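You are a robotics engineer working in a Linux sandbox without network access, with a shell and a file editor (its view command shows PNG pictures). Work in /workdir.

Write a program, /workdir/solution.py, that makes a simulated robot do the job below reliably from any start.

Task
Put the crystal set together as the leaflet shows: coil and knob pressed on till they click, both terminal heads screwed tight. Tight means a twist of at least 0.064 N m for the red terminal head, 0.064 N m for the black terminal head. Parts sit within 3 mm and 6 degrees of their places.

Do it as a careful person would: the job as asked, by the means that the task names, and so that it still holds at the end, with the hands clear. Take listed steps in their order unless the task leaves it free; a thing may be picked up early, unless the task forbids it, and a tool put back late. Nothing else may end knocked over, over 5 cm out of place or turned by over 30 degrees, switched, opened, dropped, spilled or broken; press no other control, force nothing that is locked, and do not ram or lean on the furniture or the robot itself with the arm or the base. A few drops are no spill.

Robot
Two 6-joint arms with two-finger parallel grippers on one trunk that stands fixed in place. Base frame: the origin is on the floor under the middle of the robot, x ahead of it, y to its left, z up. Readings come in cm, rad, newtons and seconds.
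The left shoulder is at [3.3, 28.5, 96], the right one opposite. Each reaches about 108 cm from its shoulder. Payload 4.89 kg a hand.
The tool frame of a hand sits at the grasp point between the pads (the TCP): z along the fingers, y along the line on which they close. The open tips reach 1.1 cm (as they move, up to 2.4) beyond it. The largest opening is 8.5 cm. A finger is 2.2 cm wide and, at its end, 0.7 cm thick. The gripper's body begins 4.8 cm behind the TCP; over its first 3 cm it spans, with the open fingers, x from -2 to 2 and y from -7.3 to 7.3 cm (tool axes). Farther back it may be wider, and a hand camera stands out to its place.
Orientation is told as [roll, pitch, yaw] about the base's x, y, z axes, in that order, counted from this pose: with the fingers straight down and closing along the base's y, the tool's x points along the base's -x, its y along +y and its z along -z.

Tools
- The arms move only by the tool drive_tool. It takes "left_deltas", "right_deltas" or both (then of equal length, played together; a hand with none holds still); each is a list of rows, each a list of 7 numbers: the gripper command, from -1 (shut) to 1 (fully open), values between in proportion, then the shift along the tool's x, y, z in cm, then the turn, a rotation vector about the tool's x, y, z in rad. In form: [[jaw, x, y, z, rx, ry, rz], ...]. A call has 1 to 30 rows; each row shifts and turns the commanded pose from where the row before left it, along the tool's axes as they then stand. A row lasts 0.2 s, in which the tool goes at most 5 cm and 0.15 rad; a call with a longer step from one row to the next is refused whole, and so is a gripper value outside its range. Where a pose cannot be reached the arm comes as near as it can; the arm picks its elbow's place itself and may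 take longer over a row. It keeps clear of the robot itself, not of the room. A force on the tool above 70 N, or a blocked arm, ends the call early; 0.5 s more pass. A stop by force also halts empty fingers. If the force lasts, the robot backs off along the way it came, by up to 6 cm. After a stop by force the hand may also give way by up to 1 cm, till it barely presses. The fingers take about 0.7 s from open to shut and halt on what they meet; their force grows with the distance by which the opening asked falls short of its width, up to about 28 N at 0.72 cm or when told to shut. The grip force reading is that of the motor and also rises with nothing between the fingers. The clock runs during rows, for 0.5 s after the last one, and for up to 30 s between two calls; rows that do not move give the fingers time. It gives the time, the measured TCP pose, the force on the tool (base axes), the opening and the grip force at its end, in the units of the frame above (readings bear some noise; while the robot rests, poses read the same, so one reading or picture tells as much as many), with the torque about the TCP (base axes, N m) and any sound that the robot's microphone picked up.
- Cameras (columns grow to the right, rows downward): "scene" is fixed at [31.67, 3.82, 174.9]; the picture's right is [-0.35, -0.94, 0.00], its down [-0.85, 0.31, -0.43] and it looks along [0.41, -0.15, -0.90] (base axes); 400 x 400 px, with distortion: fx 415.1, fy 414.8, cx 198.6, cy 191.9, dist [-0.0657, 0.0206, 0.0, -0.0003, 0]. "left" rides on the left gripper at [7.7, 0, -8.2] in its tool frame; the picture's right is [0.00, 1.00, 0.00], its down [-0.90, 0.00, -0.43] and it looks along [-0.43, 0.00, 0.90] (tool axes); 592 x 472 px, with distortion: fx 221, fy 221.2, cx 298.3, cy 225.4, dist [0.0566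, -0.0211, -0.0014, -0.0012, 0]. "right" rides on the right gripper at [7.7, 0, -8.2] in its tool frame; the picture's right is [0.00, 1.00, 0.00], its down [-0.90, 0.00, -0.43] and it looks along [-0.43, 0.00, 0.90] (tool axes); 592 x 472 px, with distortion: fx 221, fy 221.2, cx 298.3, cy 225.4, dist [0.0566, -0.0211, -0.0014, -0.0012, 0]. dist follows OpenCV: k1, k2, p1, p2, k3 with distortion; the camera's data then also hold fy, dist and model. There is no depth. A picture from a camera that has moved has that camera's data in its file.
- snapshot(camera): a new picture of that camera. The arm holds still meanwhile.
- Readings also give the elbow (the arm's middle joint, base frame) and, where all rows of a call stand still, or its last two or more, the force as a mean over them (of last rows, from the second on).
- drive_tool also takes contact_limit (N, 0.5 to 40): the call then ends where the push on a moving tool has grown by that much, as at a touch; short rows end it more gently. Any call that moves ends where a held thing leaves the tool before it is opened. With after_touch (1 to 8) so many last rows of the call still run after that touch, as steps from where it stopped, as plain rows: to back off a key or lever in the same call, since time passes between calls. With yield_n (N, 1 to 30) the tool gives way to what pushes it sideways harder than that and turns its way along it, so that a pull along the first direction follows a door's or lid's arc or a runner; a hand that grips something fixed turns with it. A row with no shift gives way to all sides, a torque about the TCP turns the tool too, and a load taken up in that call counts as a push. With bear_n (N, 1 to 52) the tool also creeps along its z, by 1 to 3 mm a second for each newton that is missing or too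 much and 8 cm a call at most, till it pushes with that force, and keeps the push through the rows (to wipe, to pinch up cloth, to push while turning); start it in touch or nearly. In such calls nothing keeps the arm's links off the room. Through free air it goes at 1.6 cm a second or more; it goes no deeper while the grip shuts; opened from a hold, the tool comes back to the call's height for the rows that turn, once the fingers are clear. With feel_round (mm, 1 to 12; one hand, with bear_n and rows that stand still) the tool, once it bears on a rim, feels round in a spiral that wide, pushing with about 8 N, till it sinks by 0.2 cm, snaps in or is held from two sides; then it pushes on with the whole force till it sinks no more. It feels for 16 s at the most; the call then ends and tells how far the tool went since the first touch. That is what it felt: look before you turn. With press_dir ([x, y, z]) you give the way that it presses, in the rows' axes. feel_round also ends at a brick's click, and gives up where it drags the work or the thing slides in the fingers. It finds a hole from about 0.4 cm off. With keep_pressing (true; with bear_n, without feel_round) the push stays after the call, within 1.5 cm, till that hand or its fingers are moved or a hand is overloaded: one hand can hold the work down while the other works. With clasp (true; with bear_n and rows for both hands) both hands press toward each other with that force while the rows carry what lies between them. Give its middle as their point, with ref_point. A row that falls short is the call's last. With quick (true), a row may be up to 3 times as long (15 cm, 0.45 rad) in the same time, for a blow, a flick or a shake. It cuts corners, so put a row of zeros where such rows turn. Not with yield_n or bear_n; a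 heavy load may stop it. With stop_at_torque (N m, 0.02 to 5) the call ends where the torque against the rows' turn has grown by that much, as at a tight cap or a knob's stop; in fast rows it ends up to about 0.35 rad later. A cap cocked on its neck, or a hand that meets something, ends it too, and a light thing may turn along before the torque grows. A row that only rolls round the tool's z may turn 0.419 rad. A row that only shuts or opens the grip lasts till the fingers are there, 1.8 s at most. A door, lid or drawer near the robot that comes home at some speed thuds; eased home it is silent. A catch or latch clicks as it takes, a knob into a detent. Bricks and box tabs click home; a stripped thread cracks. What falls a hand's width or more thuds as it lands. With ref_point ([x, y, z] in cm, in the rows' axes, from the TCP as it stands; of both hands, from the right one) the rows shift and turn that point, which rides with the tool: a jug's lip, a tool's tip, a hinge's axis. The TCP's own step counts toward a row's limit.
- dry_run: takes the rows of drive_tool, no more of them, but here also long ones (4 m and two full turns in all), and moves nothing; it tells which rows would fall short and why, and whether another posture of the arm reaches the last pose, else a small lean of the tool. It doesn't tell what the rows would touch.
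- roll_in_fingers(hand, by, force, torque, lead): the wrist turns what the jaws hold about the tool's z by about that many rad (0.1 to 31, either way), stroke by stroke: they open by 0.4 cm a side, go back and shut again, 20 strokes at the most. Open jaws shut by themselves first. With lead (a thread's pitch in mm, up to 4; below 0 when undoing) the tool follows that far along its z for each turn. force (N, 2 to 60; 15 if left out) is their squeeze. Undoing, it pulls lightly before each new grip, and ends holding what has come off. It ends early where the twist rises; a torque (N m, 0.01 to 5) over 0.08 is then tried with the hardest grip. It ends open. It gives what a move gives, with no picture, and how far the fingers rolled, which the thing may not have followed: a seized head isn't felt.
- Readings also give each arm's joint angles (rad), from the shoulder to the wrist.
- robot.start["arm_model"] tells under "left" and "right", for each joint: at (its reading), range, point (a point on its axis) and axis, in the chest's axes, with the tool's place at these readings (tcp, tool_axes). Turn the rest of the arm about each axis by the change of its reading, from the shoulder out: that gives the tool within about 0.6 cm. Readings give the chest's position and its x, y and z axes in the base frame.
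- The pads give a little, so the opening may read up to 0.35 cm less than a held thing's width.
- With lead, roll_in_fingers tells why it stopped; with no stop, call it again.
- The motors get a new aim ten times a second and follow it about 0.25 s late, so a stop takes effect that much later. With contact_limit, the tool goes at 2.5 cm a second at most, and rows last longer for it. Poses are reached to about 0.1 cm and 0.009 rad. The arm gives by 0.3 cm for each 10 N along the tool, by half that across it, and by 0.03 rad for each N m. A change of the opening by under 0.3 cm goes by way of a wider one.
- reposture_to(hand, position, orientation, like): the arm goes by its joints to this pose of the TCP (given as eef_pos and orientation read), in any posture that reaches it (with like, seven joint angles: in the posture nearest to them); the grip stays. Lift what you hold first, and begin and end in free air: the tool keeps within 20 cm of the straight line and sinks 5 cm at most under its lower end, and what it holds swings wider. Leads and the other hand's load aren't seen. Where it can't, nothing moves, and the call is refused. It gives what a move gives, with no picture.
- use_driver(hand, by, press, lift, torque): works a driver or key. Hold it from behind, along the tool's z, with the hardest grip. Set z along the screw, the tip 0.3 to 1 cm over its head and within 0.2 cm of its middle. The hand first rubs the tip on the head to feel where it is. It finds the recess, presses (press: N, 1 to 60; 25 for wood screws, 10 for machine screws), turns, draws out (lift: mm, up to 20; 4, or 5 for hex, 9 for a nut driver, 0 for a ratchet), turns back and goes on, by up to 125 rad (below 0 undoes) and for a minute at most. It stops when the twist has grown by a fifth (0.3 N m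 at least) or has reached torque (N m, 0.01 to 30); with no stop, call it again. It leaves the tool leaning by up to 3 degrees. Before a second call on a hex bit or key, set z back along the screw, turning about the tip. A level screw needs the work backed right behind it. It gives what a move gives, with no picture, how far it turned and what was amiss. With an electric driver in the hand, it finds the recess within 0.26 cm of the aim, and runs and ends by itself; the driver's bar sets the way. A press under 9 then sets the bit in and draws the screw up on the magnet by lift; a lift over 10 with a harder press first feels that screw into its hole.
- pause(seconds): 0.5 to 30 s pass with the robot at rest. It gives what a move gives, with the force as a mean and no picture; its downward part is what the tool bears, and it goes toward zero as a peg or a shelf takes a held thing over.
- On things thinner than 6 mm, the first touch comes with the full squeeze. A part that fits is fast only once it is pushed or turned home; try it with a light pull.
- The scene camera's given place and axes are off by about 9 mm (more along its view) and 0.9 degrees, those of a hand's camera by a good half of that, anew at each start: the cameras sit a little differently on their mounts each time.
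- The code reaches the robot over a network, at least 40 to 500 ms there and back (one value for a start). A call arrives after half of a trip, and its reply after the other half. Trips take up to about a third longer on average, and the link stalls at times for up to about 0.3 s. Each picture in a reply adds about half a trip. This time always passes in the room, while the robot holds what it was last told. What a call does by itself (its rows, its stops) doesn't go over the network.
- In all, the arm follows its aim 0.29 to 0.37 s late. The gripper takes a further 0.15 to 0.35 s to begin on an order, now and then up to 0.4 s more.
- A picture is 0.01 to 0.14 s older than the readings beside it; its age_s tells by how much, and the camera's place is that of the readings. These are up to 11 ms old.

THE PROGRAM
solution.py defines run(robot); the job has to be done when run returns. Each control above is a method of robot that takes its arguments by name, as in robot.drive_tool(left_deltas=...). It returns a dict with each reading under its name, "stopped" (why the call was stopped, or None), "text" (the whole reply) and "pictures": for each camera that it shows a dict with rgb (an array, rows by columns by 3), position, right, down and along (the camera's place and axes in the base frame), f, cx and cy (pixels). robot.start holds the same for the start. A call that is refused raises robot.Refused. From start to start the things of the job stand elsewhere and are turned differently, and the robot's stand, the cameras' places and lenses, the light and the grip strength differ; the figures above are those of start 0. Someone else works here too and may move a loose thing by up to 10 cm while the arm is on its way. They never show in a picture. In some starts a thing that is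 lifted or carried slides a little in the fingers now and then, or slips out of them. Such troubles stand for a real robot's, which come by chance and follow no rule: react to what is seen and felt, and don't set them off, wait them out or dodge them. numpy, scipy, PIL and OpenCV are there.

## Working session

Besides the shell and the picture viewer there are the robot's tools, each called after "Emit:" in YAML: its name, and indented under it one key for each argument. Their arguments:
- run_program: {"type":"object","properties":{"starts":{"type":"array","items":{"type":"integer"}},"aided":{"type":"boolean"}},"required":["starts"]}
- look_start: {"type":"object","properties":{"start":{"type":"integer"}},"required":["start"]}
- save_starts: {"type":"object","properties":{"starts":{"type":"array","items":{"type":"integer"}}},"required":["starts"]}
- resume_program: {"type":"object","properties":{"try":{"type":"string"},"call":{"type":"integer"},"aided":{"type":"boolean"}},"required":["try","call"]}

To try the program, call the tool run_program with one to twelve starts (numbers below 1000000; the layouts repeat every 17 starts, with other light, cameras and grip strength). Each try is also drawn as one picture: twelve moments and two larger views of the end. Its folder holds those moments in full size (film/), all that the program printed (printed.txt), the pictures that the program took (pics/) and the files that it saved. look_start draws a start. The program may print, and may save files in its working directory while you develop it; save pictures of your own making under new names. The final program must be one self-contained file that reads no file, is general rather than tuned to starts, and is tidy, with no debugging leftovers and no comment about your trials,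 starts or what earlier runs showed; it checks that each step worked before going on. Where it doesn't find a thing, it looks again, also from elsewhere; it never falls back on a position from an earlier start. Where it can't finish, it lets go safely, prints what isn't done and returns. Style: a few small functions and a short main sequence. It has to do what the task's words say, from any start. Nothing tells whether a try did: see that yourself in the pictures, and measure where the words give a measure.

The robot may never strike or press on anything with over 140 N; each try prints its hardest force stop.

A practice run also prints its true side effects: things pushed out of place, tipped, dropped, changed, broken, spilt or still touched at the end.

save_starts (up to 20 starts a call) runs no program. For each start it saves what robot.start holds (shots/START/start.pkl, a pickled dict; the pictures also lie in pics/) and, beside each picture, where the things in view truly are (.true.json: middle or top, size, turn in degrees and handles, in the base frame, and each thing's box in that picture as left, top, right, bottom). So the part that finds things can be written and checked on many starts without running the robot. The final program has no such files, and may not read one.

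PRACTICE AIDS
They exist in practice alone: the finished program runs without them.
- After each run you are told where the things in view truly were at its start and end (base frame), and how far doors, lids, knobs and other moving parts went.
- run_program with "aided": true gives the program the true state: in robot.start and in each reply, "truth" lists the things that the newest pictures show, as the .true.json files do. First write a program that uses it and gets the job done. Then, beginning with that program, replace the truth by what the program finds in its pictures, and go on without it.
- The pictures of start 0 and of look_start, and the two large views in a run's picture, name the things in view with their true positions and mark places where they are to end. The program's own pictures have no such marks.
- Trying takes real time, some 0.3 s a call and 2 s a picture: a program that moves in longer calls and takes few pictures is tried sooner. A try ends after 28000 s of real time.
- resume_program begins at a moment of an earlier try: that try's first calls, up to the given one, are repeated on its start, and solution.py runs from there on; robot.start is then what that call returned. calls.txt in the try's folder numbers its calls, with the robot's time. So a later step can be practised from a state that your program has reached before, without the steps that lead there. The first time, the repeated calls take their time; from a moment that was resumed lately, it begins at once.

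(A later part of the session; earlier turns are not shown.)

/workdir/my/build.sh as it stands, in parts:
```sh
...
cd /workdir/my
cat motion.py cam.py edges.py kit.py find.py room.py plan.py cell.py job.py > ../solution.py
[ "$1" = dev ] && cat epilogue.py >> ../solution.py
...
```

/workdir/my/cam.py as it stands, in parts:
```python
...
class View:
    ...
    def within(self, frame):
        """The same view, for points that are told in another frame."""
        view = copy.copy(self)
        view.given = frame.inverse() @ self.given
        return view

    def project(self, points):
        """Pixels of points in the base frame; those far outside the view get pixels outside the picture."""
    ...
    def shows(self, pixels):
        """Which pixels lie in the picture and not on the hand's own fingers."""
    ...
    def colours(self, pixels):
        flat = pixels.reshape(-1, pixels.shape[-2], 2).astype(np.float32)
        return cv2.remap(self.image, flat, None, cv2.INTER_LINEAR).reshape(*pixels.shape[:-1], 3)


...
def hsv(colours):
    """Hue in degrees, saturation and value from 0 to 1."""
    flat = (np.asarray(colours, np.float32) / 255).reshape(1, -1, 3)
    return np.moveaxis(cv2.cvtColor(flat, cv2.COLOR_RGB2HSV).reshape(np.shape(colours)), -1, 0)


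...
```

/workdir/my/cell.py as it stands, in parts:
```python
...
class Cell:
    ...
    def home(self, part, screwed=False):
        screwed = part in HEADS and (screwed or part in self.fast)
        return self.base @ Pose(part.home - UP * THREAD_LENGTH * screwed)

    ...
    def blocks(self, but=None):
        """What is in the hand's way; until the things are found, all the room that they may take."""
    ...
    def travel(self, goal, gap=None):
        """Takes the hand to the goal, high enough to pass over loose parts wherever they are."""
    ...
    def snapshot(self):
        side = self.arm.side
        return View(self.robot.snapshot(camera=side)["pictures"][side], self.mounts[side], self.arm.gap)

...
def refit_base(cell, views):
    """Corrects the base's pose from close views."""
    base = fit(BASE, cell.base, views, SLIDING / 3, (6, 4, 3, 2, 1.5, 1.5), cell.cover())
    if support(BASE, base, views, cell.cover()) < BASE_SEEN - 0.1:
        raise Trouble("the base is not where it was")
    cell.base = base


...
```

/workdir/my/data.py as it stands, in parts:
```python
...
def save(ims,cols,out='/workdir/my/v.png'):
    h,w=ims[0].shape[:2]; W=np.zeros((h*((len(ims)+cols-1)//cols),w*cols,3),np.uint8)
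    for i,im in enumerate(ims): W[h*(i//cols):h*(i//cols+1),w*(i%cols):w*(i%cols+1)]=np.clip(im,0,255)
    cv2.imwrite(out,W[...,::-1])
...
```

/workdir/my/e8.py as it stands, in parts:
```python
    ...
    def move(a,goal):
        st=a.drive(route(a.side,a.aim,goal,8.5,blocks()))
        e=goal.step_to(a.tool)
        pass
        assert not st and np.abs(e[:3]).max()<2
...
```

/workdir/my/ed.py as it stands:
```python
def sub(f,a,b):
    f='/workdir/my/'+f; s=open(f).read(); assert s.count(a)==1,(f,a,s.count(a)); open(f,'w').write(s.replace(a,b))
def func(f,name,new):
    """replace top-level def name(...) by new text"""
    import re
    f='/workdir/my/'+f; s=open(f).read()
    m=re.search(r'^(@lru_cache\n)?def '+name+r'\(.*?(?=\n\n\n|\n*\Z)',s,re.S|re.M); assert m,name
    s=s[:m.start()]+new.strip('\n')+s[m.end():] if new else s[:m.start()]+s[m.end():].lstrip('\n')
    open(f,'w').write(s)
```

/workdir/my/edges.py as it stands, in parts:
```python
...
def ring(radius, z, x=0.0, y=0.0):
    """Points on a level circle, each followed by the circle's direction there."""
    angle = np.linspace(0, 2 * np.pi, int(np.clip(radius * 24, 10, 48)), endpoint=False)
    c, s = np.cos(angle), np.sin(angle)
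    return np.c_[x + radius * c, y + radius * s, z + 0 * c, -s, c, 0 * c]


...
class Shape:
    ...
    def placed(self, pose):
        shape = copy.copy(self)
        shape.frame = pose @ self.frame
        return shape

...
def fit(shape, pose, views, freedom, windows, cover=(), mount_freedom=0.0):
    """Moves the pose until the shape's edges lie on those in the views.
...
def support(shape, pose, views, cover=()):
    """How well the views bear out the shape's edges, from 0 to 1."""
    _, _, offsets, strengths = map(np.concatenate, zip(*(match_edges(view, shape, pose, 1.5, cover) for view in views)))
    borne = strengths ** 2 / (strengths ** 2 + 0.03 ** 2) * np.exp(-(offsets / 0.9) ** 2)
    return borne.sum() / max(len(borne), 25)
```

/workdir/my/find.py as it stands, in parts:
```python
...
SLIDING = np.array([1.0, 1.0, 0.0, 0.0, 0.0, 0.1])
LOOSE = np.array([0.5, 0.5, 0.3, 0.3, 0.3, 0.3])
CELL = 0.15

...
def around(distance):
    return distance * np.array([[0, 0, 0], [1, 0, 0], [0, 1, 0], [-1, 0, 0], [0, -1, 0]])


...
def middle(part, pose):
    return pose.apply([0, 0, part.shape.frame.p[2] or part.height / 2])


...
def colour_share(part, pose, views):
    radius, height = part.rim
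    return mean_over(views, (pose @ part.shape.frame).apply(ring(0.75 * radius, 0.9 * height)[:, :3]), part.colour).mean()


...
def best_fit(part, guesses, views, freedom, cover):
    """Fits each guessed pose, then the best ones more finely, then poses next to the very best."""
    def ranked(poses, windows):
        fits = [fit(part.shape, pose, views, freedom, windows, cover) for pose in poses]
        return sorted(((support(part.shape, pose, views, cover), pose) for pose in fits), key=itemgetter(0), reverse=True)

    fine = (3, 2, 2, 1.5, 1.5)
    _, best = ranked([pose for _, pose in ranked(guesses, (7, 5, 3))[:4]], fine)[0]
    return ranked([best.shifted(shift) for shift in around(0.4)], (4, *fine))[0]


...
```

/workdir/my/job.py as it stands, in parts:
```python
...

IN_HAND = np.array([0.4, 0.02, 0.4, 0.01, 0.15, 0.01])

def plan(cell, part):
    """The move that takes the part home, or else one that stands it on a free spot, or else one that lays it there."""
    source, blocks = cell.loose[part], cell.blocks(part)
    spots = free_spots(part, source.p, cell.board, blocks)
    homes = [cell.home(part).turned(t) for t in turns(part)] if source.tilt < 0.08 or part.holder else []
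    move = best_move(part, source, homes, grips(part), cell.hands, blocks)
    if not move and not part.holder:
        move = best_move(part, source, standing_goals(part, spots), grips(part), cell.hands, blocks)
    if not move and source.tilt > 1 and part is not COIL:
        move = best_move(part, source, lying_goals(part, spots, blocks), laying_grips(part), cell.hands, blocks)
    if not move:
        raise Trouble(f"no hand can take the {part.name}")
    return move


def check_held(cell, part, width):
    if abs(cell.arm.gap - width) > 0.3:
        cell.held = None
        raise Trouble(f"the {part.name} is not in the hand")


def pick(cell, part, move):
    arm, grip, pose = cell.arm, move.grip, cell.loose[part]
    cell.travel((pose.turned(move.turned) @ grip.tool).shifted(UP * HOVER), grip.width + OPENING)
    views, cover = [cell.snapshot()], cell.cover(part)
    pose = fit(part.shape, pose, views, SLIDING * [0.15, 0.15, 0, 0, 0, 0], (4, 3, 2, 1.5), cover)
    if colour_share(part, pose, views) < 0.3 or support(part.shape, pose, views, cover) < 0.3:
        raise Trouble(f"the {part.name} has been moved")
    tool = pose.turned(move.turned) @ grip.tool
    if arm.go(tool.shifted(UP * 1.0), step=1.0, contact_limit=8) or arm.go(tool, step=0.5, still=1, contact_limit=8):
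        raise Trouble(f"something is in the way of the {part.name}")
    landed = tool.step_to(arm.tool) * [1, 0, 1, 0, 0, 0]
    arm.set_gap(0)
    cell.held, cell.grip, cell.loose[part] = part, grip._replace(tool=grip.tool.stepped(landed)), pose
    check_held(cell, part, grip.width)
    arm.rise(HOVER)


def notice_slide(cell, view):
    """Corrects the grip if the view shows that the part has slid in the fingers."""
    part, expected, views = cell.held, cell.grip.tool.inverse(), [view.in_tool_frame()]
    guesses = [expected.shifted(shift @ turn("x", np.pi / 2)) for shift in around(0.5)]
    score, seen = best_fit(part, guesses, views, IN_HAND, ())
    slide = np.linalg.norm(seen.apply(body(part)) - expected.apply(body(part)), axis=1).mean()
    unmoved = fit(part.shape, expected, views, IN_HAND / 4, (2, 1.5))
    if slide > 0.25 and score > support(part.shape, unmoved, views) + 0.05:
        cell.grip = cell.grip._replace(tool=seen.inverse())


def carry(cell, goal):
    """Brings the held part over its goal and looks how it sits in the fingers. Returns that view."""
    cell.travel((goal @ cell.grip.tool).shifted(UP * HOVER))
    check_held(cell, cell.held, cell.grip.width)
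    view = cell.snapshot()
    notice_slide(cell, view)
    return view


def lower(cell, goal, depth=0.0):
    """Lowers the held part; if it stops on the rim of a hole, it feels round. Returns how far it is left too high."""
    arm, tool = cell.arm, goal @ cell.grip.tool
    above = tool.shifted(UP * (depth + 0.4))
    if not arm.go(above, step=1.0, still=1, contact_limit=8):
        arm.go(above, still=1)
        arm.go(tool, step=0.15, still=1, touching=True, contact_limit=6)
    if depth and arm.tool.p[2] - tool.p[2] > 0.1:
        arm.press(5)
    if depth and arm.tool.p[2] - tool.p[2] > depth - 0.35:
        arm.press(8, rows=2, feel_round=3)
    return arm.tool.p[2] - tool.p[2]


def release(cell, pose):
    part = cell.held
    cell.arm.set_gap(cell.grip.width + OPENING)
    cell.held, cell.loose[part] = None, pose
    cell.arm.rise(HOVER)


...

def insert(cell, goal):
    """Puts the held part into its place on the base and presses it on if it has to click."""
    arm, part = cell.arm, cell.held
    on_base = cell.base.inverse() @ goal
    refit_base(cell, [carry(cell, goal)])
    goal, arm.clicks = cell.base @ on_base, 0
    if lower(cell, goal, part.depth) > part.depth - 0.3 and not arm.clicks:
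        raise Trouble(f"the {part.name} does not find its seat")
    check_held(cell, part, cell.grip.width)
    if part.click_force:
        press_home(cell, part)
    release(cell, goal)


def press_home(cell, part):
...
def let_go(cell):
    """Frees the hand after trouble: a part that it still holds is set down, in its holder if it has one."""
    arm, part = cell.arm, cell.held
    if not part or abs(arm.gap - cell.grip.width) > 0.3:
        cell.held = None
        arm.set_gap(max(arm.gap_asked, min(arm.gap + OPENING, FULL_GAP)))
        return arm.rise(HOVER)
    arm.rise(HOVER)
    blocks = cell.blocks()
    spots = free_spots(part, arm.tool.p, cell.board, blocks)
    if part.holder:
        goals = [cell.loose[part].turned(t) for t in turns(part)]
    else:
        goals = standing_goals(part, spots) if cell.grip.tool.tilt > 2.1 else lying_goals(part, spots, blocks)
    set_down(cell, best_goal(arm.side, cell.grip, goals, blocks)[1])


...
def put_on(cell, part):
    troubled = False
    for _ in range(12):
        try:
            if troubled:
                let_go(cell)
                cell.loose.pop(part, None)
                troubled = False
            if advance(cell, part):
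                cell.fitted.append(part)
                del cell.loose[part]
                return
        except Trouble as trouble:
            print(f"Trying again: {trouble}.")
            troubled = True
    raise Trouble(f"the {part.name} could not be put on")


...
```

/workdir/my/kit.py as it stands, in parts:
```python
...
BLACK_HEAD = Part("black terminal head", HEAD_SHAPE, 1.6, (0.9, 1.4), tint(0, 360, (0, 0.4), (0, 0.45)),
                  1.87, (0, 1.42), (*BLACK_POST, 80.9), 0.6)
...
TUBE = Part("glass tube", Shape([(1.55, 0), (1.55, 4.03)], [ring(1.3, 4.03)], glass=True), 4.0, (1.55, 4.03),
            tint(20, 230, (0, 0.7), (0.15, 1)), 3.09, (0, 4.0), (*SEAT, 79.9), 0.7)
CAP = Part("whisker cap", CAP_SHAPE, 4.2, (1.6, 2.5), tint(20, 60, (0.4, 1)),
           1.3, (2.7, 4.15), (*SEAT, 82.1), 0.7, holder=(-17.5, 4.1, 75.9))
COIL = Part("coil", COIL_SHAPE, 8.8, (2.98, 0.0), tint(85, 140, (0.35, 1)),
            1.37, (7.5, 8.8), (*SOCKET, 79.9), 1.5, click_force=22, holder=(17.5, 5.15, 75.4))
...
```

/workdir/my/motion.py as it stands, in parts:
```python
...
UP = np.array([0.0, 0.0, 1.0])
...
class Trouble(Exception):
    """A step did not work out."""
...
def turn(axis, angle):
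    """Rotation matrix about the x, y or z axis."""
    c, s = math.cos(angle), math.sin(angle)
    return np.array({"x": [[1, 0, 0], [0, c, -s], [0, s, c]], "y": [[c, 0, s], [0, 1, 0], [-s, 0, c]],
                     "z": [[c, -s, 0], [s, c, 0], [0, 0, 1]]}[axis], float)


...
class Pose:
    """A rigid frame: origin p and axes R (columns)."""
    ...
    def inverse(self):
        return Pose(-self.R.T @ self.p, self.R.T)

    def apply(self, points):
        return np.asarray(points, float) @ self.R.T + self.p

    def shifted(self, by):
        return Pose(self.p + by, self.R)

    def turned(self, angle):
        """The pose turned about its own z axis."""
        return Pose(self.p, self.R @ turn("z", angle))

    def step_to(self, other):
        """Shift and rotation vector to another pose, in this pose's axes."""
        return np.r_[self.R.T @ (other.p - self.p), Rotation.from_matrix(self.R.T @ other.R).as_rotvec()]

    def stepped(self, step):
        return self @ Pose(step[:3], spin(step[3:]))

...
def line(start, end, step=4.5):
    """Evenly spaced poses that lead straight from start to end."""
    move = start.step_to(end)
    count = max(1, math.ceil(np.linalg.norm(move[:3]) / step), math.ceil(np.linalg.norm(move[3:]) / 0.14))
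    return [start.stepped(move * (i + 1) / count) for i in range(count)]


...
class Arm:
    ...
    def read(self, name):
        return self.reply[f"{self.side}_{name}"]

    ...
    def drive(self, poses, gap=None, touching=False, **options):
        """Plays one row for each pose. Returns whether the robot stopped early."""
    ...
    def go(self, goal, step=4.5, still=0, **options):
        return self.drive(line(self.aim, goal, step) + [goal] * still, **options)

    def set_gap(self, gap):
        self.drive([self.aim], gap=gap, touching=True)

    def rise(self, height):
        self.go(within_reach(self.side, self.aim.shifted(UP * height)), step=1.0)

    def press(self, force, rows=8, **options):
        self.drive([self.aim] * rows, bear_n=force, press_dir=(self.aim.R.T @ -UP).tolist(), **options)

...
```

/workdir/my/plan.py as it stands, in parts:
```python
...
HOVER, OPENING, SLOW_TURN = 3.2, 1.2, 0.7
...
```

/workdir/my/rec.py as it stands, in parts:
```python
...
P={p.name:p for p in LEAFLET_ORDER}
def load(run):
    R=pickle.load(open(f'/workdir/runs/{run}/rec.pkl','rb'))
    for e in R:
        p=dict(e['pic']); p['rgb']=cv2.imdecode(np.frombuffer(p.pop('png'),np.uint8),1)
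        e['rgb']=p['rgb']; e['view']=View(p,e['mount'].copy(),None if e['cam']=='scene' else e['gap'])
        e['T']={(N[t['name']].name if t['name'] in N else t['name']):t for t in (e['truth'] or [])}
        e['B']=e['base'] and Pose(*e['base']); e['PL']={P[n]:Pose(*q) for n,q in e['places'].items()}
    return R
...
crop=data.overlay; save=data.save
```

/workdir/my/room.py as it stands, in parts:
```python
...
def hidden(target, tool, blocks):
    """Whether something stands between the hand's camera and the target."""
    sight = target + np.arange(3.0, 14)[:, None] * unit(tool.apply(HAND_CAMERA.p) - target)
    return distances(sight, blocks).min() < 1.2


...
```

```bash
cd /workdir/my && cat epilogue.py mock.py rec.py ed.py t_plan.py t7.py t6.py t8.py; cat lg; ls /workdir /workdir/runs 2>/dev/null | head -80
```

```text
# ================= DEV ONLY
import sys, time, traceback, pickle
_run = run
_NAMES = {'red terminal head': RED_HEAD, 'black terminal head': BLACK_HEAD, 'cream skirted knob': KNOB, 'crystal cup': CUP,
          'glass tube': TUBE, 'whisker cap': CAP, 'green ring coil': COIL}
_S = dict(t=0, truth={}, cell=None, n=0, pics=0, rec=[])
_LOG = open('log.txt', 'w')
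def _f(v, n=2): return '[' + ' '.join(f'{x:.{n}f}' for x in np.ravel(v)) + ']'
def log(*a): print(f"{_S['t']:6.1f}", *a, file=_LOG, flush=True)
def _tr(name):
    t = _S['truth'].get(name)
    return '' if not t else f"TRUE {t['centre']} yaw {t['yaw']} tilt {t['tilt']} z {t['foot_top_z']} (t={t['t']})"
def _tp(part): return _tr([n for n, p in _NAMES.items() if p is part][0])
def _stack():
    f, out = sys._getframe(2), []
    while f and len(out) < 3:
        n = f.f_code.co_name
        if n not in ('drive', 'go', 'wrapped', '<listcomp>', 'call', '_stack'): out.append(n)
        f = f.f_back
    return '<'.join(out)
class _Proxy:
    def __init__(s, r):
        s.r, s.start, s.Refused = r, r.start, r.Refused
    def __getattr__(s, name):
        def call(**k):
            r = getattr(s.r, name)(**k); _S['t'] = r.get('time_s', _S['t']); _S['n'] += 1
            c = _S['cell']; h = c.arm.side
            if name == 'snapshot':
                for t in r.get('truth', []) or []: _S['truth'][t['name']] = dict(t, t=_S['t'])
                p = dict(r['pictures'][k['camera']]); p['png'] = cv2.imencode('.png', p.pop('rgb'))[1].tobytes()
                _S['rec'].append(dict(cam=k['camera'], pic=p, t=_S['t'], where=_stack(), gap=c.arm.gap, truth=r.get('truth'), mount=c.mounts[k['camera']].copy(),
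                    held=c.held and c.held.name, grip=c.held and (c.grip.tool.p, c.grip.tool.R), base=c.base and (c.base.p, c.base.R), board=c.board and (c.board.p, c.board.R),
                    places={p.name: (q.p, q.R) for p, q in c.places().items()}))
                log(f"#{_S['n']} snap {len(_S['rec'])-1}", _stack(), ('held ' + _f(middle(c.held, c.held_pose)) + ' ' + _tp(c.held)) if c.held else '')
            else:
                o = {a: (round(float(b), 2) if np.isscalar(b) else '') for a, b in k.items() if 'deltas' not in a}
                x = [l[:150] for l in r['text'].split('\n') if not l.startswith(('left_', 'left j', 'right_', 'right j', 'chest', 'time_s', 'truth'))]
                log(f"#{_S['n']}", h[0], _stack(), len(k.get(h + '_deltas', [])), o or '', _f(r[h + '_eef_pos']), _f(r[h + '_orientation']), 'F', _f(r[h + '_force'], 1),
                    'T', _f(r[h + '_wrist_torque']), 'gap', r[h + '_finger_gap'], r[h + '_grasp_force'], *x)
            return r
        return call
def _wrap(name, after):
    f = globals()[name]
    def wrapped(*a, **k):
        t = time.process_time()
        try: r = f(*a, **k)
        except Trouble as e:
            log('!! TROUBLE in', name, e); raise
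        try: m = after(r, *a, **k)
        except Exception as e: m = 'LOGERR ' + repr(e)
        if m is not None: log('>>', name, f'({time.process_time()-t:.1f}s)', m)
        return r
    globals()[name] = wrapped
def _pose(part, p): return f"{part.name} mid {_f(middle(part, p))} foot z {p.p[2]:.2f} tilt {math.degrees(p.tilt):.0f} yaw {math.degrees(p.yaw):.0f}"
def _base(c): return f"{_f(c.base.p[:2])} {math.degrees(c.base.yaw):.1f} {_tr('crystal set')}"
def _in(n): return any(f.function == n for f in __import__('inspect').stack(0))
_wrap('standing_pose', lambda r, part, *a, **k: None if _in('survey') else f'{r[0]:.2f} ' + _pose(part, r[1]))
_wrap('fallen_pose', lambda r, part, *a, **k: f'{r[0]:.2f} ' + _pose(part, r[1]))
_wrap('colour_share', lambda r, *a: f'{r:.2f}')
_wrap('support', lambda r, *a: None if sys._getframe(2).f_code.co_name in ('<genexpr>', 'fit_base') else f'{r:.2f}')
_wrap('likeliest_pose', lambda r, c, part, v: _pose(part, r) + ' ' + _tp(part))
_wrap('examine', lambda r, c, part: _pose(part, c.loose[part]) + ' ' + _tp(part) + ' home ' + _f(middle(part, c.home(part))))
_wrap('sight_base', lambda r, c, *a: _base(c) + ' mount ' + _f(c.mounts[c.arm.side], 3))
_wrap('refit_base', lambda r, c, v: _base(c))
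_wrap('plan', lambda r, c, part: f"{part.name} {r.side} cost {r.cost:.2f} grip {r.grip.cost:.2f} w {r.grip.width} {_f(tool_angles(r.grip.tool.R))} {_f(r.grip.tool.p)} goal {_f(r.goal.p)} tilt {r.goal.tilt:.1f}")
_wrap('best_strokes', lambda r, *a: f"{r[0]} lean {tool_angles(r[1].tool.R)[1]:.2f} span {r[3]-r[2]:.2f}")
_wrap('pick', lambda r, c, part, m: _pose(part, c.loose[part]))
_wrap('lower', lambda r, c, goal, *a: f"{c.held.name} off {_f(c.held_pose.p - goal.p)}")
_wrap('press_home', lambda r, c, part: f"{part.name} clicks {c.arm.clicks} foot {c.held_pose.p[2]:.2f}")
_wrap('best_fit', lambda r, part, *a: f"{part.name} {r[0]:.2f} d {_f(middle(part, r[1]) - middle(part, _S['cell'].grip.tool.inverse()))} rot {_f(_S['cell'].grip.tool.inverse().step_to(r[1])[3:])}" if sys._getframe(2).f_code.co_name == 'notice_slide' else None)
_ns = notice_slide
def notice_slide(c, v):
    g = c.grip; _ns(c, v)
    if g is not c.grip: log('!! SLIDE', c.held.name, _f(g.tool.step_to(c.grip.tool)), 'now', _f(middle(c.held, c.held_pose)), _tp(c.held))
_wrap('tighten', lambda r, *a: str(r))
for _n in ('survey', 'advance', 'insert', 'screw_tight', 'let_go'): _wrap(_n, lambda r, *a: None)
_init = Cell.__init__
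def _new(s, r): _S['cell'] = s; _init(s, r)
Cell.__init__ = _new
def run(robot):
    try: _run(_Proxy(robot))
    except Exception:
        log(traceback.format_exc()); print(traceback.format_exc()[-300:])
    pickle.dump(_S['rec'], open('rec.pkl', 'wb'))
    print('time', _S['t'], 'calls', _S['n'], 'cpu', round(time.process_time()))
import sys,os; sys.path.insert(0,'/workdir/my'); import data
os.makedirs('/tmp/mock',exist_ok=True); os.chdir('/tmp/mock')
exec(open('/workdir/solution.py').read())
i=int(sys.argv[1]); d=data.loadc(i,View,Pose); T=d['truth']
pic=dict(d['log'][1]['pic']); pic['rgb']=d['log'][1]['rgb']; del pic['png']
class Mock:
    class Refused(Exception): pass
    def __init__(s):
        s.p={'left':Pose([52,18,109],tool_axes(0)),'right':Pose([62,-21,103],tool_axes(0))}; s.g={'left':8.5,'right':8.5}; s.t=0; s.tq=0; s.roll=0
        s.start=dict(s.reply(),pictures={'scene':pic})
    def reply(s,stopped=None,text=''):
        r=dict(time_s=s.t,stopped=stopped,text=text)
        for h,p in s.p.items():
            y,l,ro=tool_angles(p.R); r.update({h+'_eef_pos':p.p.tolist(),h+'_orientation':[ro,-l,y],h+'_force':[0,0,0],h+'_wrist_torque':[0,0,s.tq],h+'_finger_gap':s.g[h],h+'_grasp_force':0})
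        return r
    def snapshot(s,camera): return dict(pictures={camera:pic})
    def drive_tool(s,**k):
        h=[a[:-7] for a in k if 'deltas' in a][0]; rows=np.array(k[h+'_deltas']); assert 0<len(rows)<=30; st=None
        for r in rows:
            assert np.linalg.norm(r[1:4])<=5 and (np.linalg.norm(r[4:])<=.15 or (not r[1:6].any() and abs(r[6])<.419)),r
            s.p[h]=s.p[h].stepped(r[1:]); s.t+=.2
            assert posture(h,s.p[h]).length<81.5 and abs(posture(h,s.p[h]).wrist_angle)<3.0,posture(h,s.p[h])
            if "stop_at_torque" in k:
                s.roll+=np.linalg.norm(r[4:])
                if s.roll>38: st='torque'; s.tq=.2; s.roll=0; break
        s.t+=.8
        g=(rows[-1,0]+1)*4.25
        s.g[h]=max(g,s.w) if g<s.g[h] else g
        return s.reply(st,'heard: snap' if k.get('bear_n',0)>10 else '')
    w=0
M=Mock()
def fake_survey(c):
    c.board=d['board']; c.base=d['base']['right']
    for n,p in _NAMES.items():
        t=T[n]
        if p not in c.fitted: c.loose[p]=resting(p,np.array(t['centre']),t['foot_top_z'][0],turn('z',math.radians(t['yaw']))@turn('x',math.radians(t['tilt'])))
survey=fake_survey
find_board=lambda v:d['board']
fit=lambda sh,pose,*a,**k:pose
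support=lambda *a:.8
colour_share=lambda *a:1
fit_base=lambda b,v,*a:(.8,b,v[0].mount)
def standing_pose(part,*a): return .8,_S['cell'].loose[part]
_p=pick
def pick(c,part,m): M.w=m.grip.width; _p(c,part,m)
run(M)
"""load(run) -> list of recorded views (dev)."""
import pickle,sys,os,re,math,time
sys.path.insert(0,'/workdir/my'); import data
import numpy as np, cv2
src=''.join(open('/workdir/my/'+f+'.py').read() for f in 'motion cam edges kit find room plan cell job'.split())
exec(src)
N={'red terminal head': RED_HEAD, 'black terminal head': BLACK_HEAD, 'cream skirted knob': KNOB, 'crystal cup': CUP,'glass tube': TUBE, 'whisker cap': CAP, 'green ring coil': COIL}
P={p.name:p for p in LEAFLET_ORDER}
def load(run):
    R=pickle.load(open(f'/workdir/runs/{run}/rec.pkl','rb'))
    for e in R:
        p=dict(e['pic']); p['rgb']=cv2.imdecode(np.frombuffer(p.pop('png'),np.uint8),1)
        e['rgb']=p['rgb']; e['view']=View(p,e['mount'].copy(),None if e['cam']=='scene' else e['gap'])
        e['T']={(N[t['name']].name if t['name'] in N else t['name']):t for t in (e['truth'] or [])}
        e['B']=e['base'] and Pose(*e['base']); e['PL']={P[n]:Pose(*q) for n,q in e['places'].items()}
    return R
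def ls(R):
    for i,e in enumerate(R): print(i,e['t'],e['cam'][0],e['where'],e['held'] or '')
crop=data.overlay; save=data.save
def sub(f,a,b):
    f='/workdir/my/'+f; s=open(f).read(); assert s.count(a)==1,(f,a,s.count(a)); open(f,'w').write(s.replace(a,b))
def func(f,name,new):
    """replace top-level def name(...) by new text"""
    import re
    f='/workdir/my/'+f; s=open(f).read()
    m=re.search(r'^(@lru_cache\n)?def '+name+r'\(.*?(?=\n\n\n|\n*\Z)',s,re.S|re.M); assert m,name
    s=s[:m.start()]+new.strip('\n')+s[m.end():] if new else s[:m.start()]+s[m.end():].lstrip('\n')
    open(f,'w').write(s)
import sys,time; sys.path.insert(0,'my'); import data
for f in 'motion cam edges kit find room plan cell job'.split(): exec(open(f'my/{f}.py').read())
N={'red terminal head': RED_HEAD, 'black terminal head': BLACK_HEAD, 'cream skirted knob': KNOB, 'crystal cup': CUP,'glass tube': TUBE, 'whisker cap': CAP, 'green ring coil': COIL}
class R: start={f'{s}_{k}':v for s in SHOULDER for k,v in(('orientation',[0,0,0]),('eef_pos',[50,0,100]))}
for i in sorted(data.dirs()):
    d=data.loadc(i,View,Pose); c=Cell(R); c.board=d['board']; c.base=d['base']['right']
    for n,p in N.items():
        t=d['truth'][n]; c.loose[p]=Pose([*t['centre'][:2],t['foot_top_z'][0]],turn('z',math.radians(t['yaw'])))
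    out=[]; t0=time.time()
    for p in LEAFLET_ORDER:
        s=''
        for k in range(3):
            try: m=plan(c,p)
            except Trouble as e: s+='FAIL'; break
            c.arm=c.arms[m.side]; a=tool_angles(m.grip.tool.R)
            s+=f"{m.side[0]}{a[1]:.1f}{'R%.1f'%a[2] if m.grip.width>5 else ''}({m.cost:.1f})"
            c.loose[p]=m.goal
            if abs(m.goal.p[2]-p.home[2])<.01: break
            s+='>'
        if p in HEADS:
            try:
                side,g,lo,hi=best_strokes(p,Pose(c.home(p,True).p),c.hands,c.blocks(p)); c.arm=c.arms[side]; s+=f" S{side[0]}{tool_angles(g.tool.R)[1]:.1f}/{hi-lo:.1f}"
            except Trouble: s+=' NOSCREW'
        c.fitted.append(p); del c.loose[p]; out.append(s)
    print(i,i%17,' | '.join(out),f'{time.time()-t0:.0f}s',flush=True)
exec(open('my/t2.py').read().split("if __name__")[0])
for i in (46,39,35,44):
    d,c=setup(i)
    for part in (RED_HEAD,CUP,TUBE,CAP,COIL,KNOB):
        keep=c.loose[part]; out=[]; t0=time.time()
        spot=free_spots(part,c.board.p,c.board,c.blocks(part))[0]
        for R_ in ([turn('x',np.pi)] if part is RED_HEAD else [])+[turn('z',y)@turn('x',1.0 if part is KNOB else np.pi/2) for y in np.arange(4)*np.pi/2+.3]:
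            c.loose[part]=resting(part,spot,BOARD_Z,R_); s=''
            for k in range(4):
                try: m=plan(c,part)
                except Trouble: s+='FAIL'; break
                s+=f"{m.side[0]}{m.cost:.0f}"+('H' if abs(m.goal.p[2]-part.home[2])<.01 else 'S' if m.goal.tilt<.1 else 'L'); c.loose[part]=m.goal
                if s[-1]=='H': break
            out.append(s)
        c.loose[part]=keep; print(i,part.name,out,f'{time.time()-t0:.0f}s',flush=True)
exec(open('/workdir/my/rec.py').read())
f=lambda v,n=2:'['+' '.join(f'{x:5.{n}f}' for x in v)+']'
ims=[]
for run in sys.argv[1:]:
    R=load(run)
    for i,e in enumerate(R):
        if e['held'] and e['where'].startswith(('snapshot<insert','snapshot<pick')):
            part=P[e['held']]; v=[e['view'].in_tool_frame()]; ex=Pose(*e['grip']).inverse()
            s0=support(part.shape,ex,v)
            q=fit(part.shape,ex,v,np.array([.3,0.02,.3,0.01,.15,0.01]),(5,4,3,2,1.5,1.5)); s1=support(part.shape,q,v)
            print(run[-6:],i,e['where'][9:13],part.name[:6],f'{s0:.2f} {s1:.2f}',f(middle(part,q)-middle(part,ex)),f(Rotation.from_matrix(q.R@ex.R.T).as_rotvec()))
            if 'insert' in e['where']:
                pts=part.shape.edges(q.inverse().apply(v[0].camera.p))[0]
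                ims.append(crop(v[0],q.apply(pts),middle(part,ex),130,260))
save(ims[:18],6)
import glob,re,sys,numpy as np
for f in sorted(glob.glob(f'/workdir/runs/{sys.argv[1]}*/log.txt')):
    out=[]; name=''
    for l in open(f):
        m=re.search(r'>> pick (\S+)',l)
        if m: name=m.group(1)[:4]
        m=re.search(r'held \[(.*?)\] TRUE \[(.*?)\] yaw \S+ tilt (\d+)',l)
        if m:
            d=np.array(eval(m.group(2)))-np.array(m.group(1).split(),float)
            if name=='coil': d[2]+=1.42
            out.append(f"{name}{int(float(l.split()[0]))}:{d[0]:.1f},{d[1]:.1f},{d[2]:.1f}/{m.group(3)}"+('*' if abs(d).max()>.25 else ''))
    print(f.split('/')[-2][-7:],' '.join(out).replace('-0.0','0').replace('0.0','0').replace('0.','.'))
#!/bin/bash
# lg RUN_DIR [from_t to_t]: compact log
awk -v a=${2:-0} -v b=${3:-99999} '{ if ($3=="support") { n++; last=$0 } else { if ($1+0>=a && $1+0<=b) { if (n==1) print last; print }; n=0 } }' /workdir/runs/$1/log.txt | sed -e 's/terminal head/head/' -e 's/stopped in row/STOP row/' -e 's/(\(right\|left\) hand): //' -e 's/; the commanded pose.*//' -e 's/([0-9.]*s) //' -e 's/<advance\(<put_on\)\?//' -e "s/{'contact_limit': \([0-9.]*\)}/cl\1/" -e "s/'press_dir': ''//" -e 's/the force on the tool changed by as much as was asked/touch/' -e 's/ (t=[0-9.]*)//' -e 's/the \(right\|left\) tool went since the first touch/went/'
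/workdir:
my
pics
runs
shots
solution.py
start0

/workdir/runs:
002_start1
004_start8
005_start8
006_start8
007_start8
008_start1
008_start2
008_start3
009_start25
009_start5
009_start8
010_start25
010_start5
010_start8
011_start34
011_start35
012_start34
012_start35
013_start36
013_start37
013_start38
013_start39
013_start40
013_start41
013_start42
013_start43
013_start44
013_start45
013_start46
013_start49
014_start47
014_start48
014_start50
015_start12
015_start5
015_start8
016_start12
016_start8
017_start12
017_start5
017_start8
018_start51
018_start52
018_start53
018_start54
018_start55
018_start57
018_start58
018_start60
018_start61
018_start62
018_start63
018_start64
```

```bash
cd /workdir && cat > /tmp/ed1.py <<'EOF'
exec(open('/workdir/my/ed.py').read())
sub('job.py','IN_HAND = np.array([0.4, 0.02, 0.4, 0.01, 0.15, 0.01])',
 'SETTLING = np.array([0.06, 0.06, 0.06, 0.005, 0.005, 0.005])\nSLIPPING = np.array([0.03, 0.02, 0.4, 0.0, 0.08, 0.0])')
sub('job.py',' and source.tilt > 1 and part is not COIL:',' and source.tilt > 1:')
func('job.py','pick','''
def confirm(cell, part):
    """A last look at the part from over it, unless something hides it."""
    pose, cover = cell.loose[part], cell.cover(part)
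    if not hidden(middle(part, pose), cell.arm.tool, cell.blocks(part)):
        views = [cell.snapshot()]
        pose = fit(part.shape, pose, views, SLIDING * [0.15, 0.15, 0, 0, 0, 0], (4, 3, 2, 1.5), cover)
        if colour_share(part, pose, views) < 0.3 or support(part.shape, pose, views, cover) < 0.3:
            raise Trouble(f"the {part.name} has been moved")
    return pose


def grasp(cell, part, move):
    """Closes the fingers on the part and notes how it sits between them."""
    arm, grip = cell.arm, move.grip
    cell.travel((cell.loose[part].turned(move.turned) @ grip.tool).shifted(UP * HOVER), grip.width + OPENING)
    cell.loose[part] = confirm(cell, part)
    tool = cell.loose[part].turned(move.turned) @ grip.tool
    if arm.go(tool.shifted(UP * 1.0), step=1.0, contact_limit=8) or arm.go(tool, step=0.5, still=1, contact_limit=8):
        raise Trouble(f"something is in the way of the {part.name}")
    landed = tool.step_to(arm.tool) * [1, 0, 1, 0, 0, 0]
    arm.set_gap(0)
    cell.held, cell.grip = part, grip._replace(tool=grip.tool.stepped(landed))
    check_held(cell, part, grip.width)
    view = cell.snapshot()
    cell.sitting = fit(part.shape, cell.grip.tool.inverse(), [view.within(view.tool)], SETTLING, (2, 1.5, 1.5))
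''')
func('job.py','notice_slide','''
def notice_slide(cell, view):
    """Corrects the grip if the view shows that the part has slid down or swung between the pads."""
    down = view.tool.R.T @ -UP
    pads = Pose([0, 0, 1.4], turn("y", math.atan2(down[0], down[2])))
    shape, views = cell.held.shape.placed(pads.inverse() @ cell.sitting), [view.within(view.tool @ pads)]
    guesses = [Pose(UP * drop, turn("y", swing)) for drop, swing in product((0, 0.4, 0.8), (0, -0.1, 0.1))]
    slides = [fit(shape, guess, views, SLIPPING, (4, 3, 2, 1.5, 1.5)) for guess in guesses]
    score, slide = max(((support(shape, slide, views), slide) for slide in slides), key=itemgetter(0))
    if score > support(shape, guesses[0], views) + 0.08 and (slide.p[2] > 0.15 or slide.tilt > 0.04):
        slide = pads @ slide @ pads.inverse()
        cell.grip, cell.sitting = cell.grip._replace(tool=cell.grip.tool @ slide.inverse()), slide @ cell.sitting
''')
EOF
python3 /tmp/ed1.py
cat > my/t9.py <<'EOF'
exec(open('/workdir/my/rec.py').read())
f=lambda v,n=2:'['+' '.join(f'{x:5.{n}f}' for x in v)+']'
import glob
for run in sorted(glob.glob('/workdir/runs/'+sys.argv[1]+'*')):
    R=load(run.split('/')[-1]); out=[]; sitting=None
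    for i,e in enumerate(R):
        if not e['held']: sitting=None; continue
        part=P[e['held']]; view=e['view']
        if 'grasp' in e['where']:
            ex=Pose(*e['grip']).inverse(); sitting=fit(part.shape,ex,[view.within(view.tool)],SETTLING,(2,1.5,1.5)); continue
        if 'carry' not in e['where']: continue
        sit=sitting or Pose(*e['grip']).inverse()
        if not sitting: sit=fit(part.shape,sit,[view.within(view.tool)],SETTLING/2,(2,1.5,1.5))
        down = view.tool.R.T @ -UP
        pads = Pose([0, 0, 1.4], turn("y", math.atan2(down[0], down[2])))
        shape, views = part.shape.placed(pads.inverse() @ sit), [view.within(view.tool @ pads)]
        guesses = [Pose(UP * drop, turn("y", swing)) for drop, swing in product((0, 0.4, 0.8), (0, -0.1, 0.1))]
        slides = [fit(shape, guess, views, SLIPPING, (4, 3, 2, 1.5, 1.5)) for guess in guesses]
        score, slide = max(((support(shape, slide, views), slide) for slide in slides), key=itemgetter(0))
        s0=support(shape,guesses[0],views); hit=score>s0+.08 and (slide.p[2]>.15 or slide.tilt>.04)
        out.append(f"{part.name[:4]}{int(e['t'])} {s0:.2f}>{score:.2f} {slide.p[2]:.2f} {math.degrees(guesses[0].step_to(slide)[4]):.0f}"+('***' if hit else ''))
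    print(run[-7:],' | '.join(out).replace('0.','.'))
EOF
python3 my/t9.py 018
```

```text
start51 red 84 .61>.60 -.01 1 | blac233 .83>.84 -.01 0 | knob408 .65>.65 -.00 -0 | crys459 .49>.56 .01 -3 | glas505 .63>.67 .00 -1 | whis542 .59>.65 -.10 3 | coil582 .73>.80 -.00 6 | coil653 .31>.58 -.17 -6*** | coil656 .31>.53 -.16 -8***
start52 red 110 .14>.73 -.09 -0 | blac494 .36>.81 -.07 -0 | knob654 .68>.69 -.01 0 | crys713 .47>.65 -.03 -4*** | glas761 .32>.61 -.12 -0 | whis802 .48>.60 -.10 1 | coil867 .48>.61 .06 -2
start53 red 83 .59>.74 .03 2
start54 red 98 .13>.80 -.21 1 | blac282 .77>.81 .02 1 | knob455 .66>.68 -.01 0 | crys514 .57>.65 -.03 -4 | glas574 .55>.64 -.03 1 | whis622 .64>.70 .03 -2 | coil669 .47>.59 -.01 2***
start55 red 94 .19>.57 -.21 0 | blac396 .43>.70 -.08 1 | knob729 .27>.48 -.17 -6*** | crys790 .43>.48 .03 -1 | glas842 .40>.49 .03 -3*** | whis891 .36>.58 -.30 4*** | whis923 .47>.58 .18 4*** | whis1416 .63>.67 -.02 1 | coil1571 .57>.66 .24 -6***
start57 red 111 .68>.74 -.02 0 | blac268 .18>.76 -.20 1 | knob424 .69>.70 .01 0 | crys477 .50>.62 -.04 -5*** | glas529 .38>.68 -.09 -0 | whis571 .51>.55 -.14 3 | coil613 .59>.72 .15 5***
start58 red 83 .66>.68 -.01 0 | blac253 .49>.60 -.04 1 | knob546 .44>.58 -.05 0 | crys592 .30>.32 .27 -6 | crys647 .24>.35 -.10 -6*** | crys681 .23>.30 .06 -6 | glas731 .48>.52 -.04 -0 | whis769 .45>.53 -.21 5*** | coil819 .08>.21 -.03 -4***
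start60 red 86 .48>.71 -.07 4***
start61 red 92 .44>.65 -.07 1 | blac258 .55>.60 -.02 4
start62 red 95 .58>.79 -.04 0 | blac284 .15>.61 -.13 -0
start63 red 103 .31>.55 .12 10*** | red 501 .40>.86 .11 -5*** | red 558 .53>.54 .02 1 | blac723 .52>.63 .03 1 | knob888 .55>.61 -.01 1 | crys947 .36>.49 .23 -6*** | glas1000 .42>.48 .05 1 | whis1047 .48>.61 .11 -4*** | coil1091 .60>.63 .01 0
start64 red 176 .44>.73 -.07 1 | blac410 .11>.79 -.20 1 | knob674 .58>.67 -.04 0 | crys727 .37>.49 -.06 -4*** | glas779 .43>.71 -.08 -0 | whis823 .17>.55 -.09 -1 | coil864 .50>.66 -.08 1
```

```bash
cd /workdir && cat > /tmp/ed2.py <<'EOF'
exec(open('/workdir/my/ed.py').read())
sub('job.py','SETTLING = np.array([0.06, 0.06, 0.06, 0.005, 0.005, 0.005])','SETTLING = np.array([0.12, 0.08, 0.12, 0.01, 0.05, 0.01])')
sub('job.py','SETTLING, (2, 1.5, 1.5))','SETTLING, FINELY)')
sub('job.py','SLIPPING, (4, 3, 2, 1.5, 1.5))','SLIPPING, FINELY)')
sub('job.py','if score > support(shape, guesses[0], views) + 0.08 and (slide.p[2] > 0.15 or slide.tilt > 0.04):',
 'gain = score - support(shape, guesses[0], views)\n    if (slide.p[2] > 0.2 and gain > 0.08) or (slide.tilt > 0.05 and gain > 0.15):')
sub('find.py','CELL = 0.15','FINELY = (4, 3, 2, 2, 1.5, 1.5)\nCELL = 0.15')
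sub('find.py','''    fine = (3, 2, 2, 1.5, 1.5)
    _, best = ranked([pose for _, pose in ranked(guesses, (7, 5, 3))[:4]], fine)[0]
    return ranked([best.shifted(shift) for shift in around(0.4)], (4, *fine))[0]''',
'''    _, best = ranked([pose for _, pose in ranked(guesses, (7, 5, 3))[:4]], FINELY[1:])[0]
    return ranked([best.shifted(shift) for shift in around(0.4)], FINELY)[0]''')
sub('job.py','''    """Brings the held part over its goal and looks how it sits in the fingers. Returns that view."""
''','''    """Brings the held part over its goal and looks how it sits in the fingers. Returns that view."""
    cell.arm.rise(HOVER)
''')
func('job.py','insert','''
def insert(cell, goal):
    """Puts the held part into its place on the base and presses it on if it has to click."""
    arm, part = cell.arm, cell.held
    on_base = cell.base.inverse() @ goal
    refit_base(cell, [carry(cell, goal)])
    goal, arm.clicks = cell.base @ on_base, 0
    if lower(cell, goal, part.depth) > part.depth - 0.3 and not arm.clicks:
        raise Trouble(f"the {part.name} does not find its seat")
    check_held(cell, part, cell.grip.width)
    if part.click_force:
        press_home(cell)
    release(cell, goal)
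''')
func('job.py','press_home','''
def press_home(cell):
    """Presses the held part on; if it does not click, once more and harder, with a slight rocking."""
    arm, part = cell.arm, cell.held
    arm.press(part.click_force, [arm.aim] * 10)
    if not arm.clicks:
        rocking = [arm.aim.shifted(shift) for shift in ring(0.2, 0)[:, :3]]
        arm.press(1.3 * part.click_force, 2 * rocking + [arm.aim] * 5)
    if arm.clicks:
        cell.fast.add(part)
    arm.press(2, [arm.aim] * 8)


def press_again(cell, goal):
    """Sets the held part straight, which sits in its place but has not clicked, and presses it on."""
    arm, tool = cell.arm, goal @ cell.grip.tool
    arm.clicks = 0
    arm.press(4, line(arm.aim, Pose([*tool.p[:2], arm.aim.p[2]], tool.R), step=0.1))
    press_home(cell)
    release(cell, goal)
''')
sub('motion.py','''    def press(self, force, rows=8, **options):
        self.drive([self.aim] * rows, bear_n=force,''','''    def press(self, force, poses, **options):
        self.drive(poses, bear_n=force,''')
sub('job.py','arm.press(5)','arm.press(5, [arm.aim] * 8)')
sub('job.py','arm.press(8, rows=2, feel_round=3)','arm.press(8, [arm.aim] * 2, feel_round=3)')
sub('job.py','''        pick(cell, part, move)
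        (insert if np.isclose(move.goal.p[2], part.home[2]) else set_down)(cell, move.goal)
''','''        grasp(cell, part, move)
        (press_again if placed else insert if np.isclose(move.goal.p[2], part.home[2]) else set_down)(cell, move.goal)
''')
sub('job.py','''    arm.rise(HOVER)
    blocks = cell.blocks()
''','''    blocks = cell.blocks()
''')
sub('job.py','range(12)','range(16)')
EOF
python3 /tmp/ed2.py; cat > my/t10.py <<'EOF'
exec(open('/workdir/my/rec.py').read())
import glob
for run in sorted(glob.glob('/workdir/runs/'+sys.argv[1]+'*')):
    R=load(run.split('/')[-1]); L=R[-3:]
    if not all('sight_base' in e['where'] for e in L) or len(L[-1]['PL'])<7: continue
    views=[e['view'] for e in L]; PL=L[-1]['PL']; out=[]
    for part,pose in PL.items():
        cover=[(p.shape,q) for p,q in PL.items() if p is not part]
        q=fit(part.shape,pose,views,SLIDING/3,(3,2,1.5),cover)
        out.append(f"{part.name[:4]} {support(part.shape,q,views,cover):.2f}/{colour_share(part,q,views):.2f}/{np.linalg.norm(q.p-pose.p):.2f}")
    print(run[-7:],' '.join(out).replace('0.','.'))
EOF
python3 my/t10.py 01
```

```text
Traceback (most recent call last):
  File "/workdir/my/t10.py", line 4, in <module>
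    R=load(run.split('/')[-1]); L=R[-3:]
  File "<string>", line 10, in load
FileNotFoundError: [Errno 2] No such file or directory: '/workdir/runs/010_start25/rec.pkl'
```

```bash
cd /workdir && python3 my/t10.py 018; python3 my/t10.py 017
```

```text
start52 red  .63/1.00/.05 blac .72/1.00/.10 knob .67/1.00/.05 crys .28/.36/.14 glas .61/.88/.08 whis .66/.75/.11 coil .60/.97/.02
start54 red  .73/1.00/.03 blac .89/.64/.05 knob .74/1.00/.02 crys .26/.14/.12 glas .65/.48/.05 whis .61/.74/.05 coil .71/.99/.05
start55 red  .75/1.00/.05 blac .45/.00/.06 knob .74/.97/.03 crys .16/.08/.10 glas .73/.75/.04 whis .72/.64/.06 coil .59/1.00/.17
start57 red  .74/1.00/.06 blac .78/.81/.04 knob .73/1.00/.05 crys .37/.50/.05 glas .58/.98/.09 whis .69/.59/.11 coil .63/1.00/.02
start58 red  .72/1.00/.13 blac .56/1.00/.14 knob .67/1.00/.13 crys .23/.31/.12 glas .54/.62/.16 whis .52/.63/.11 coil .59/1.00/.22
start63 red  .60/1.00/.05 blac .62/.71/.05 knob .55/.93/.01 crys .20/.33/.02 glas .43/.63/.04 whis .48/.52/.07 coil .60/.99/.04
start64 red  .74/1.00/.09 blac .87/.19/.09 knob .72/1.00/.03 crys .17/.53/.15 glas .74/.90/.08 whis .71/.04/.08 coil .54/1.00/.03
_start5 red  .61/1.00/.05 blac .54/1.00/.08 knob .74/.69/.03 crys .23/.78/.06 glas .51/.40/.07 whis .57/.89/.12 coil .66/1.00/.11
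_start8 red  .65/1.00/.02 blac .62/1.00/.09 knob .50/.77/.04 crys .28/.22/.09 glas .51/.64/.08 whis .47/.51/.07 coil .56/.99/.10
```

```bash
cd /workdir && cat > /tmp/v.py <<'EOF'
exec(open('/workdir/my/rec.py').read())
ims=[]
for run,part in (('018_start55',BLACK_HEAD),('018_start64',BLACK_HEAD),('018_start64',CAP),('018_start54',TUBE)):
    R=load(run)
    for e in R[-3:]:
        pose=e['PL'][part]; v=e['view']; r,h=part.rim
        pts=(pose@part.shape.frame).apply(ring(.75*r,.9*h)[:,:3])
        c=v.colours(v.project(pts)); print(run,part.name,np.round(np.median(hsv(c),axis=1),2),v.shows(v.project(pts)).mean())
        ims.append(crop(v,pts,middle(part,pose),80,240))
save(ims,6)
EOF
python3 /tmp/v.py
```

```text
018_start55 black terminal head [55.33  0.13  0.18] 0.0
018_start55 black terminal head [34.69  0.2   0.16] 0.0
018_start55 black terminal head [36.19  0.2   0.15] 0.0
018_start64 black terminal head [32.27  0.26  0.14] 0.0
018_start64 black terminal head [33.32  0.23  0.19] 0.1875
018_start64 black terminal head [32.77  0.27  0.13] 0.0
018_start64 whisker cap [56.59  0.2   1.  ] 1.0
018_start64 whisker cap [44.71  0.19  0.92] 1.0
018_start64 whisker cap [46.73  0.27  0.9 ] 1.0
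018_start54 glass tube [39.19  0.61  0.62] 1.0
018_start54 glass tube [38.08  0.73  0.49] 1.0
018_start54 glass tube [37.79  0.7   0.71] 1.0
```

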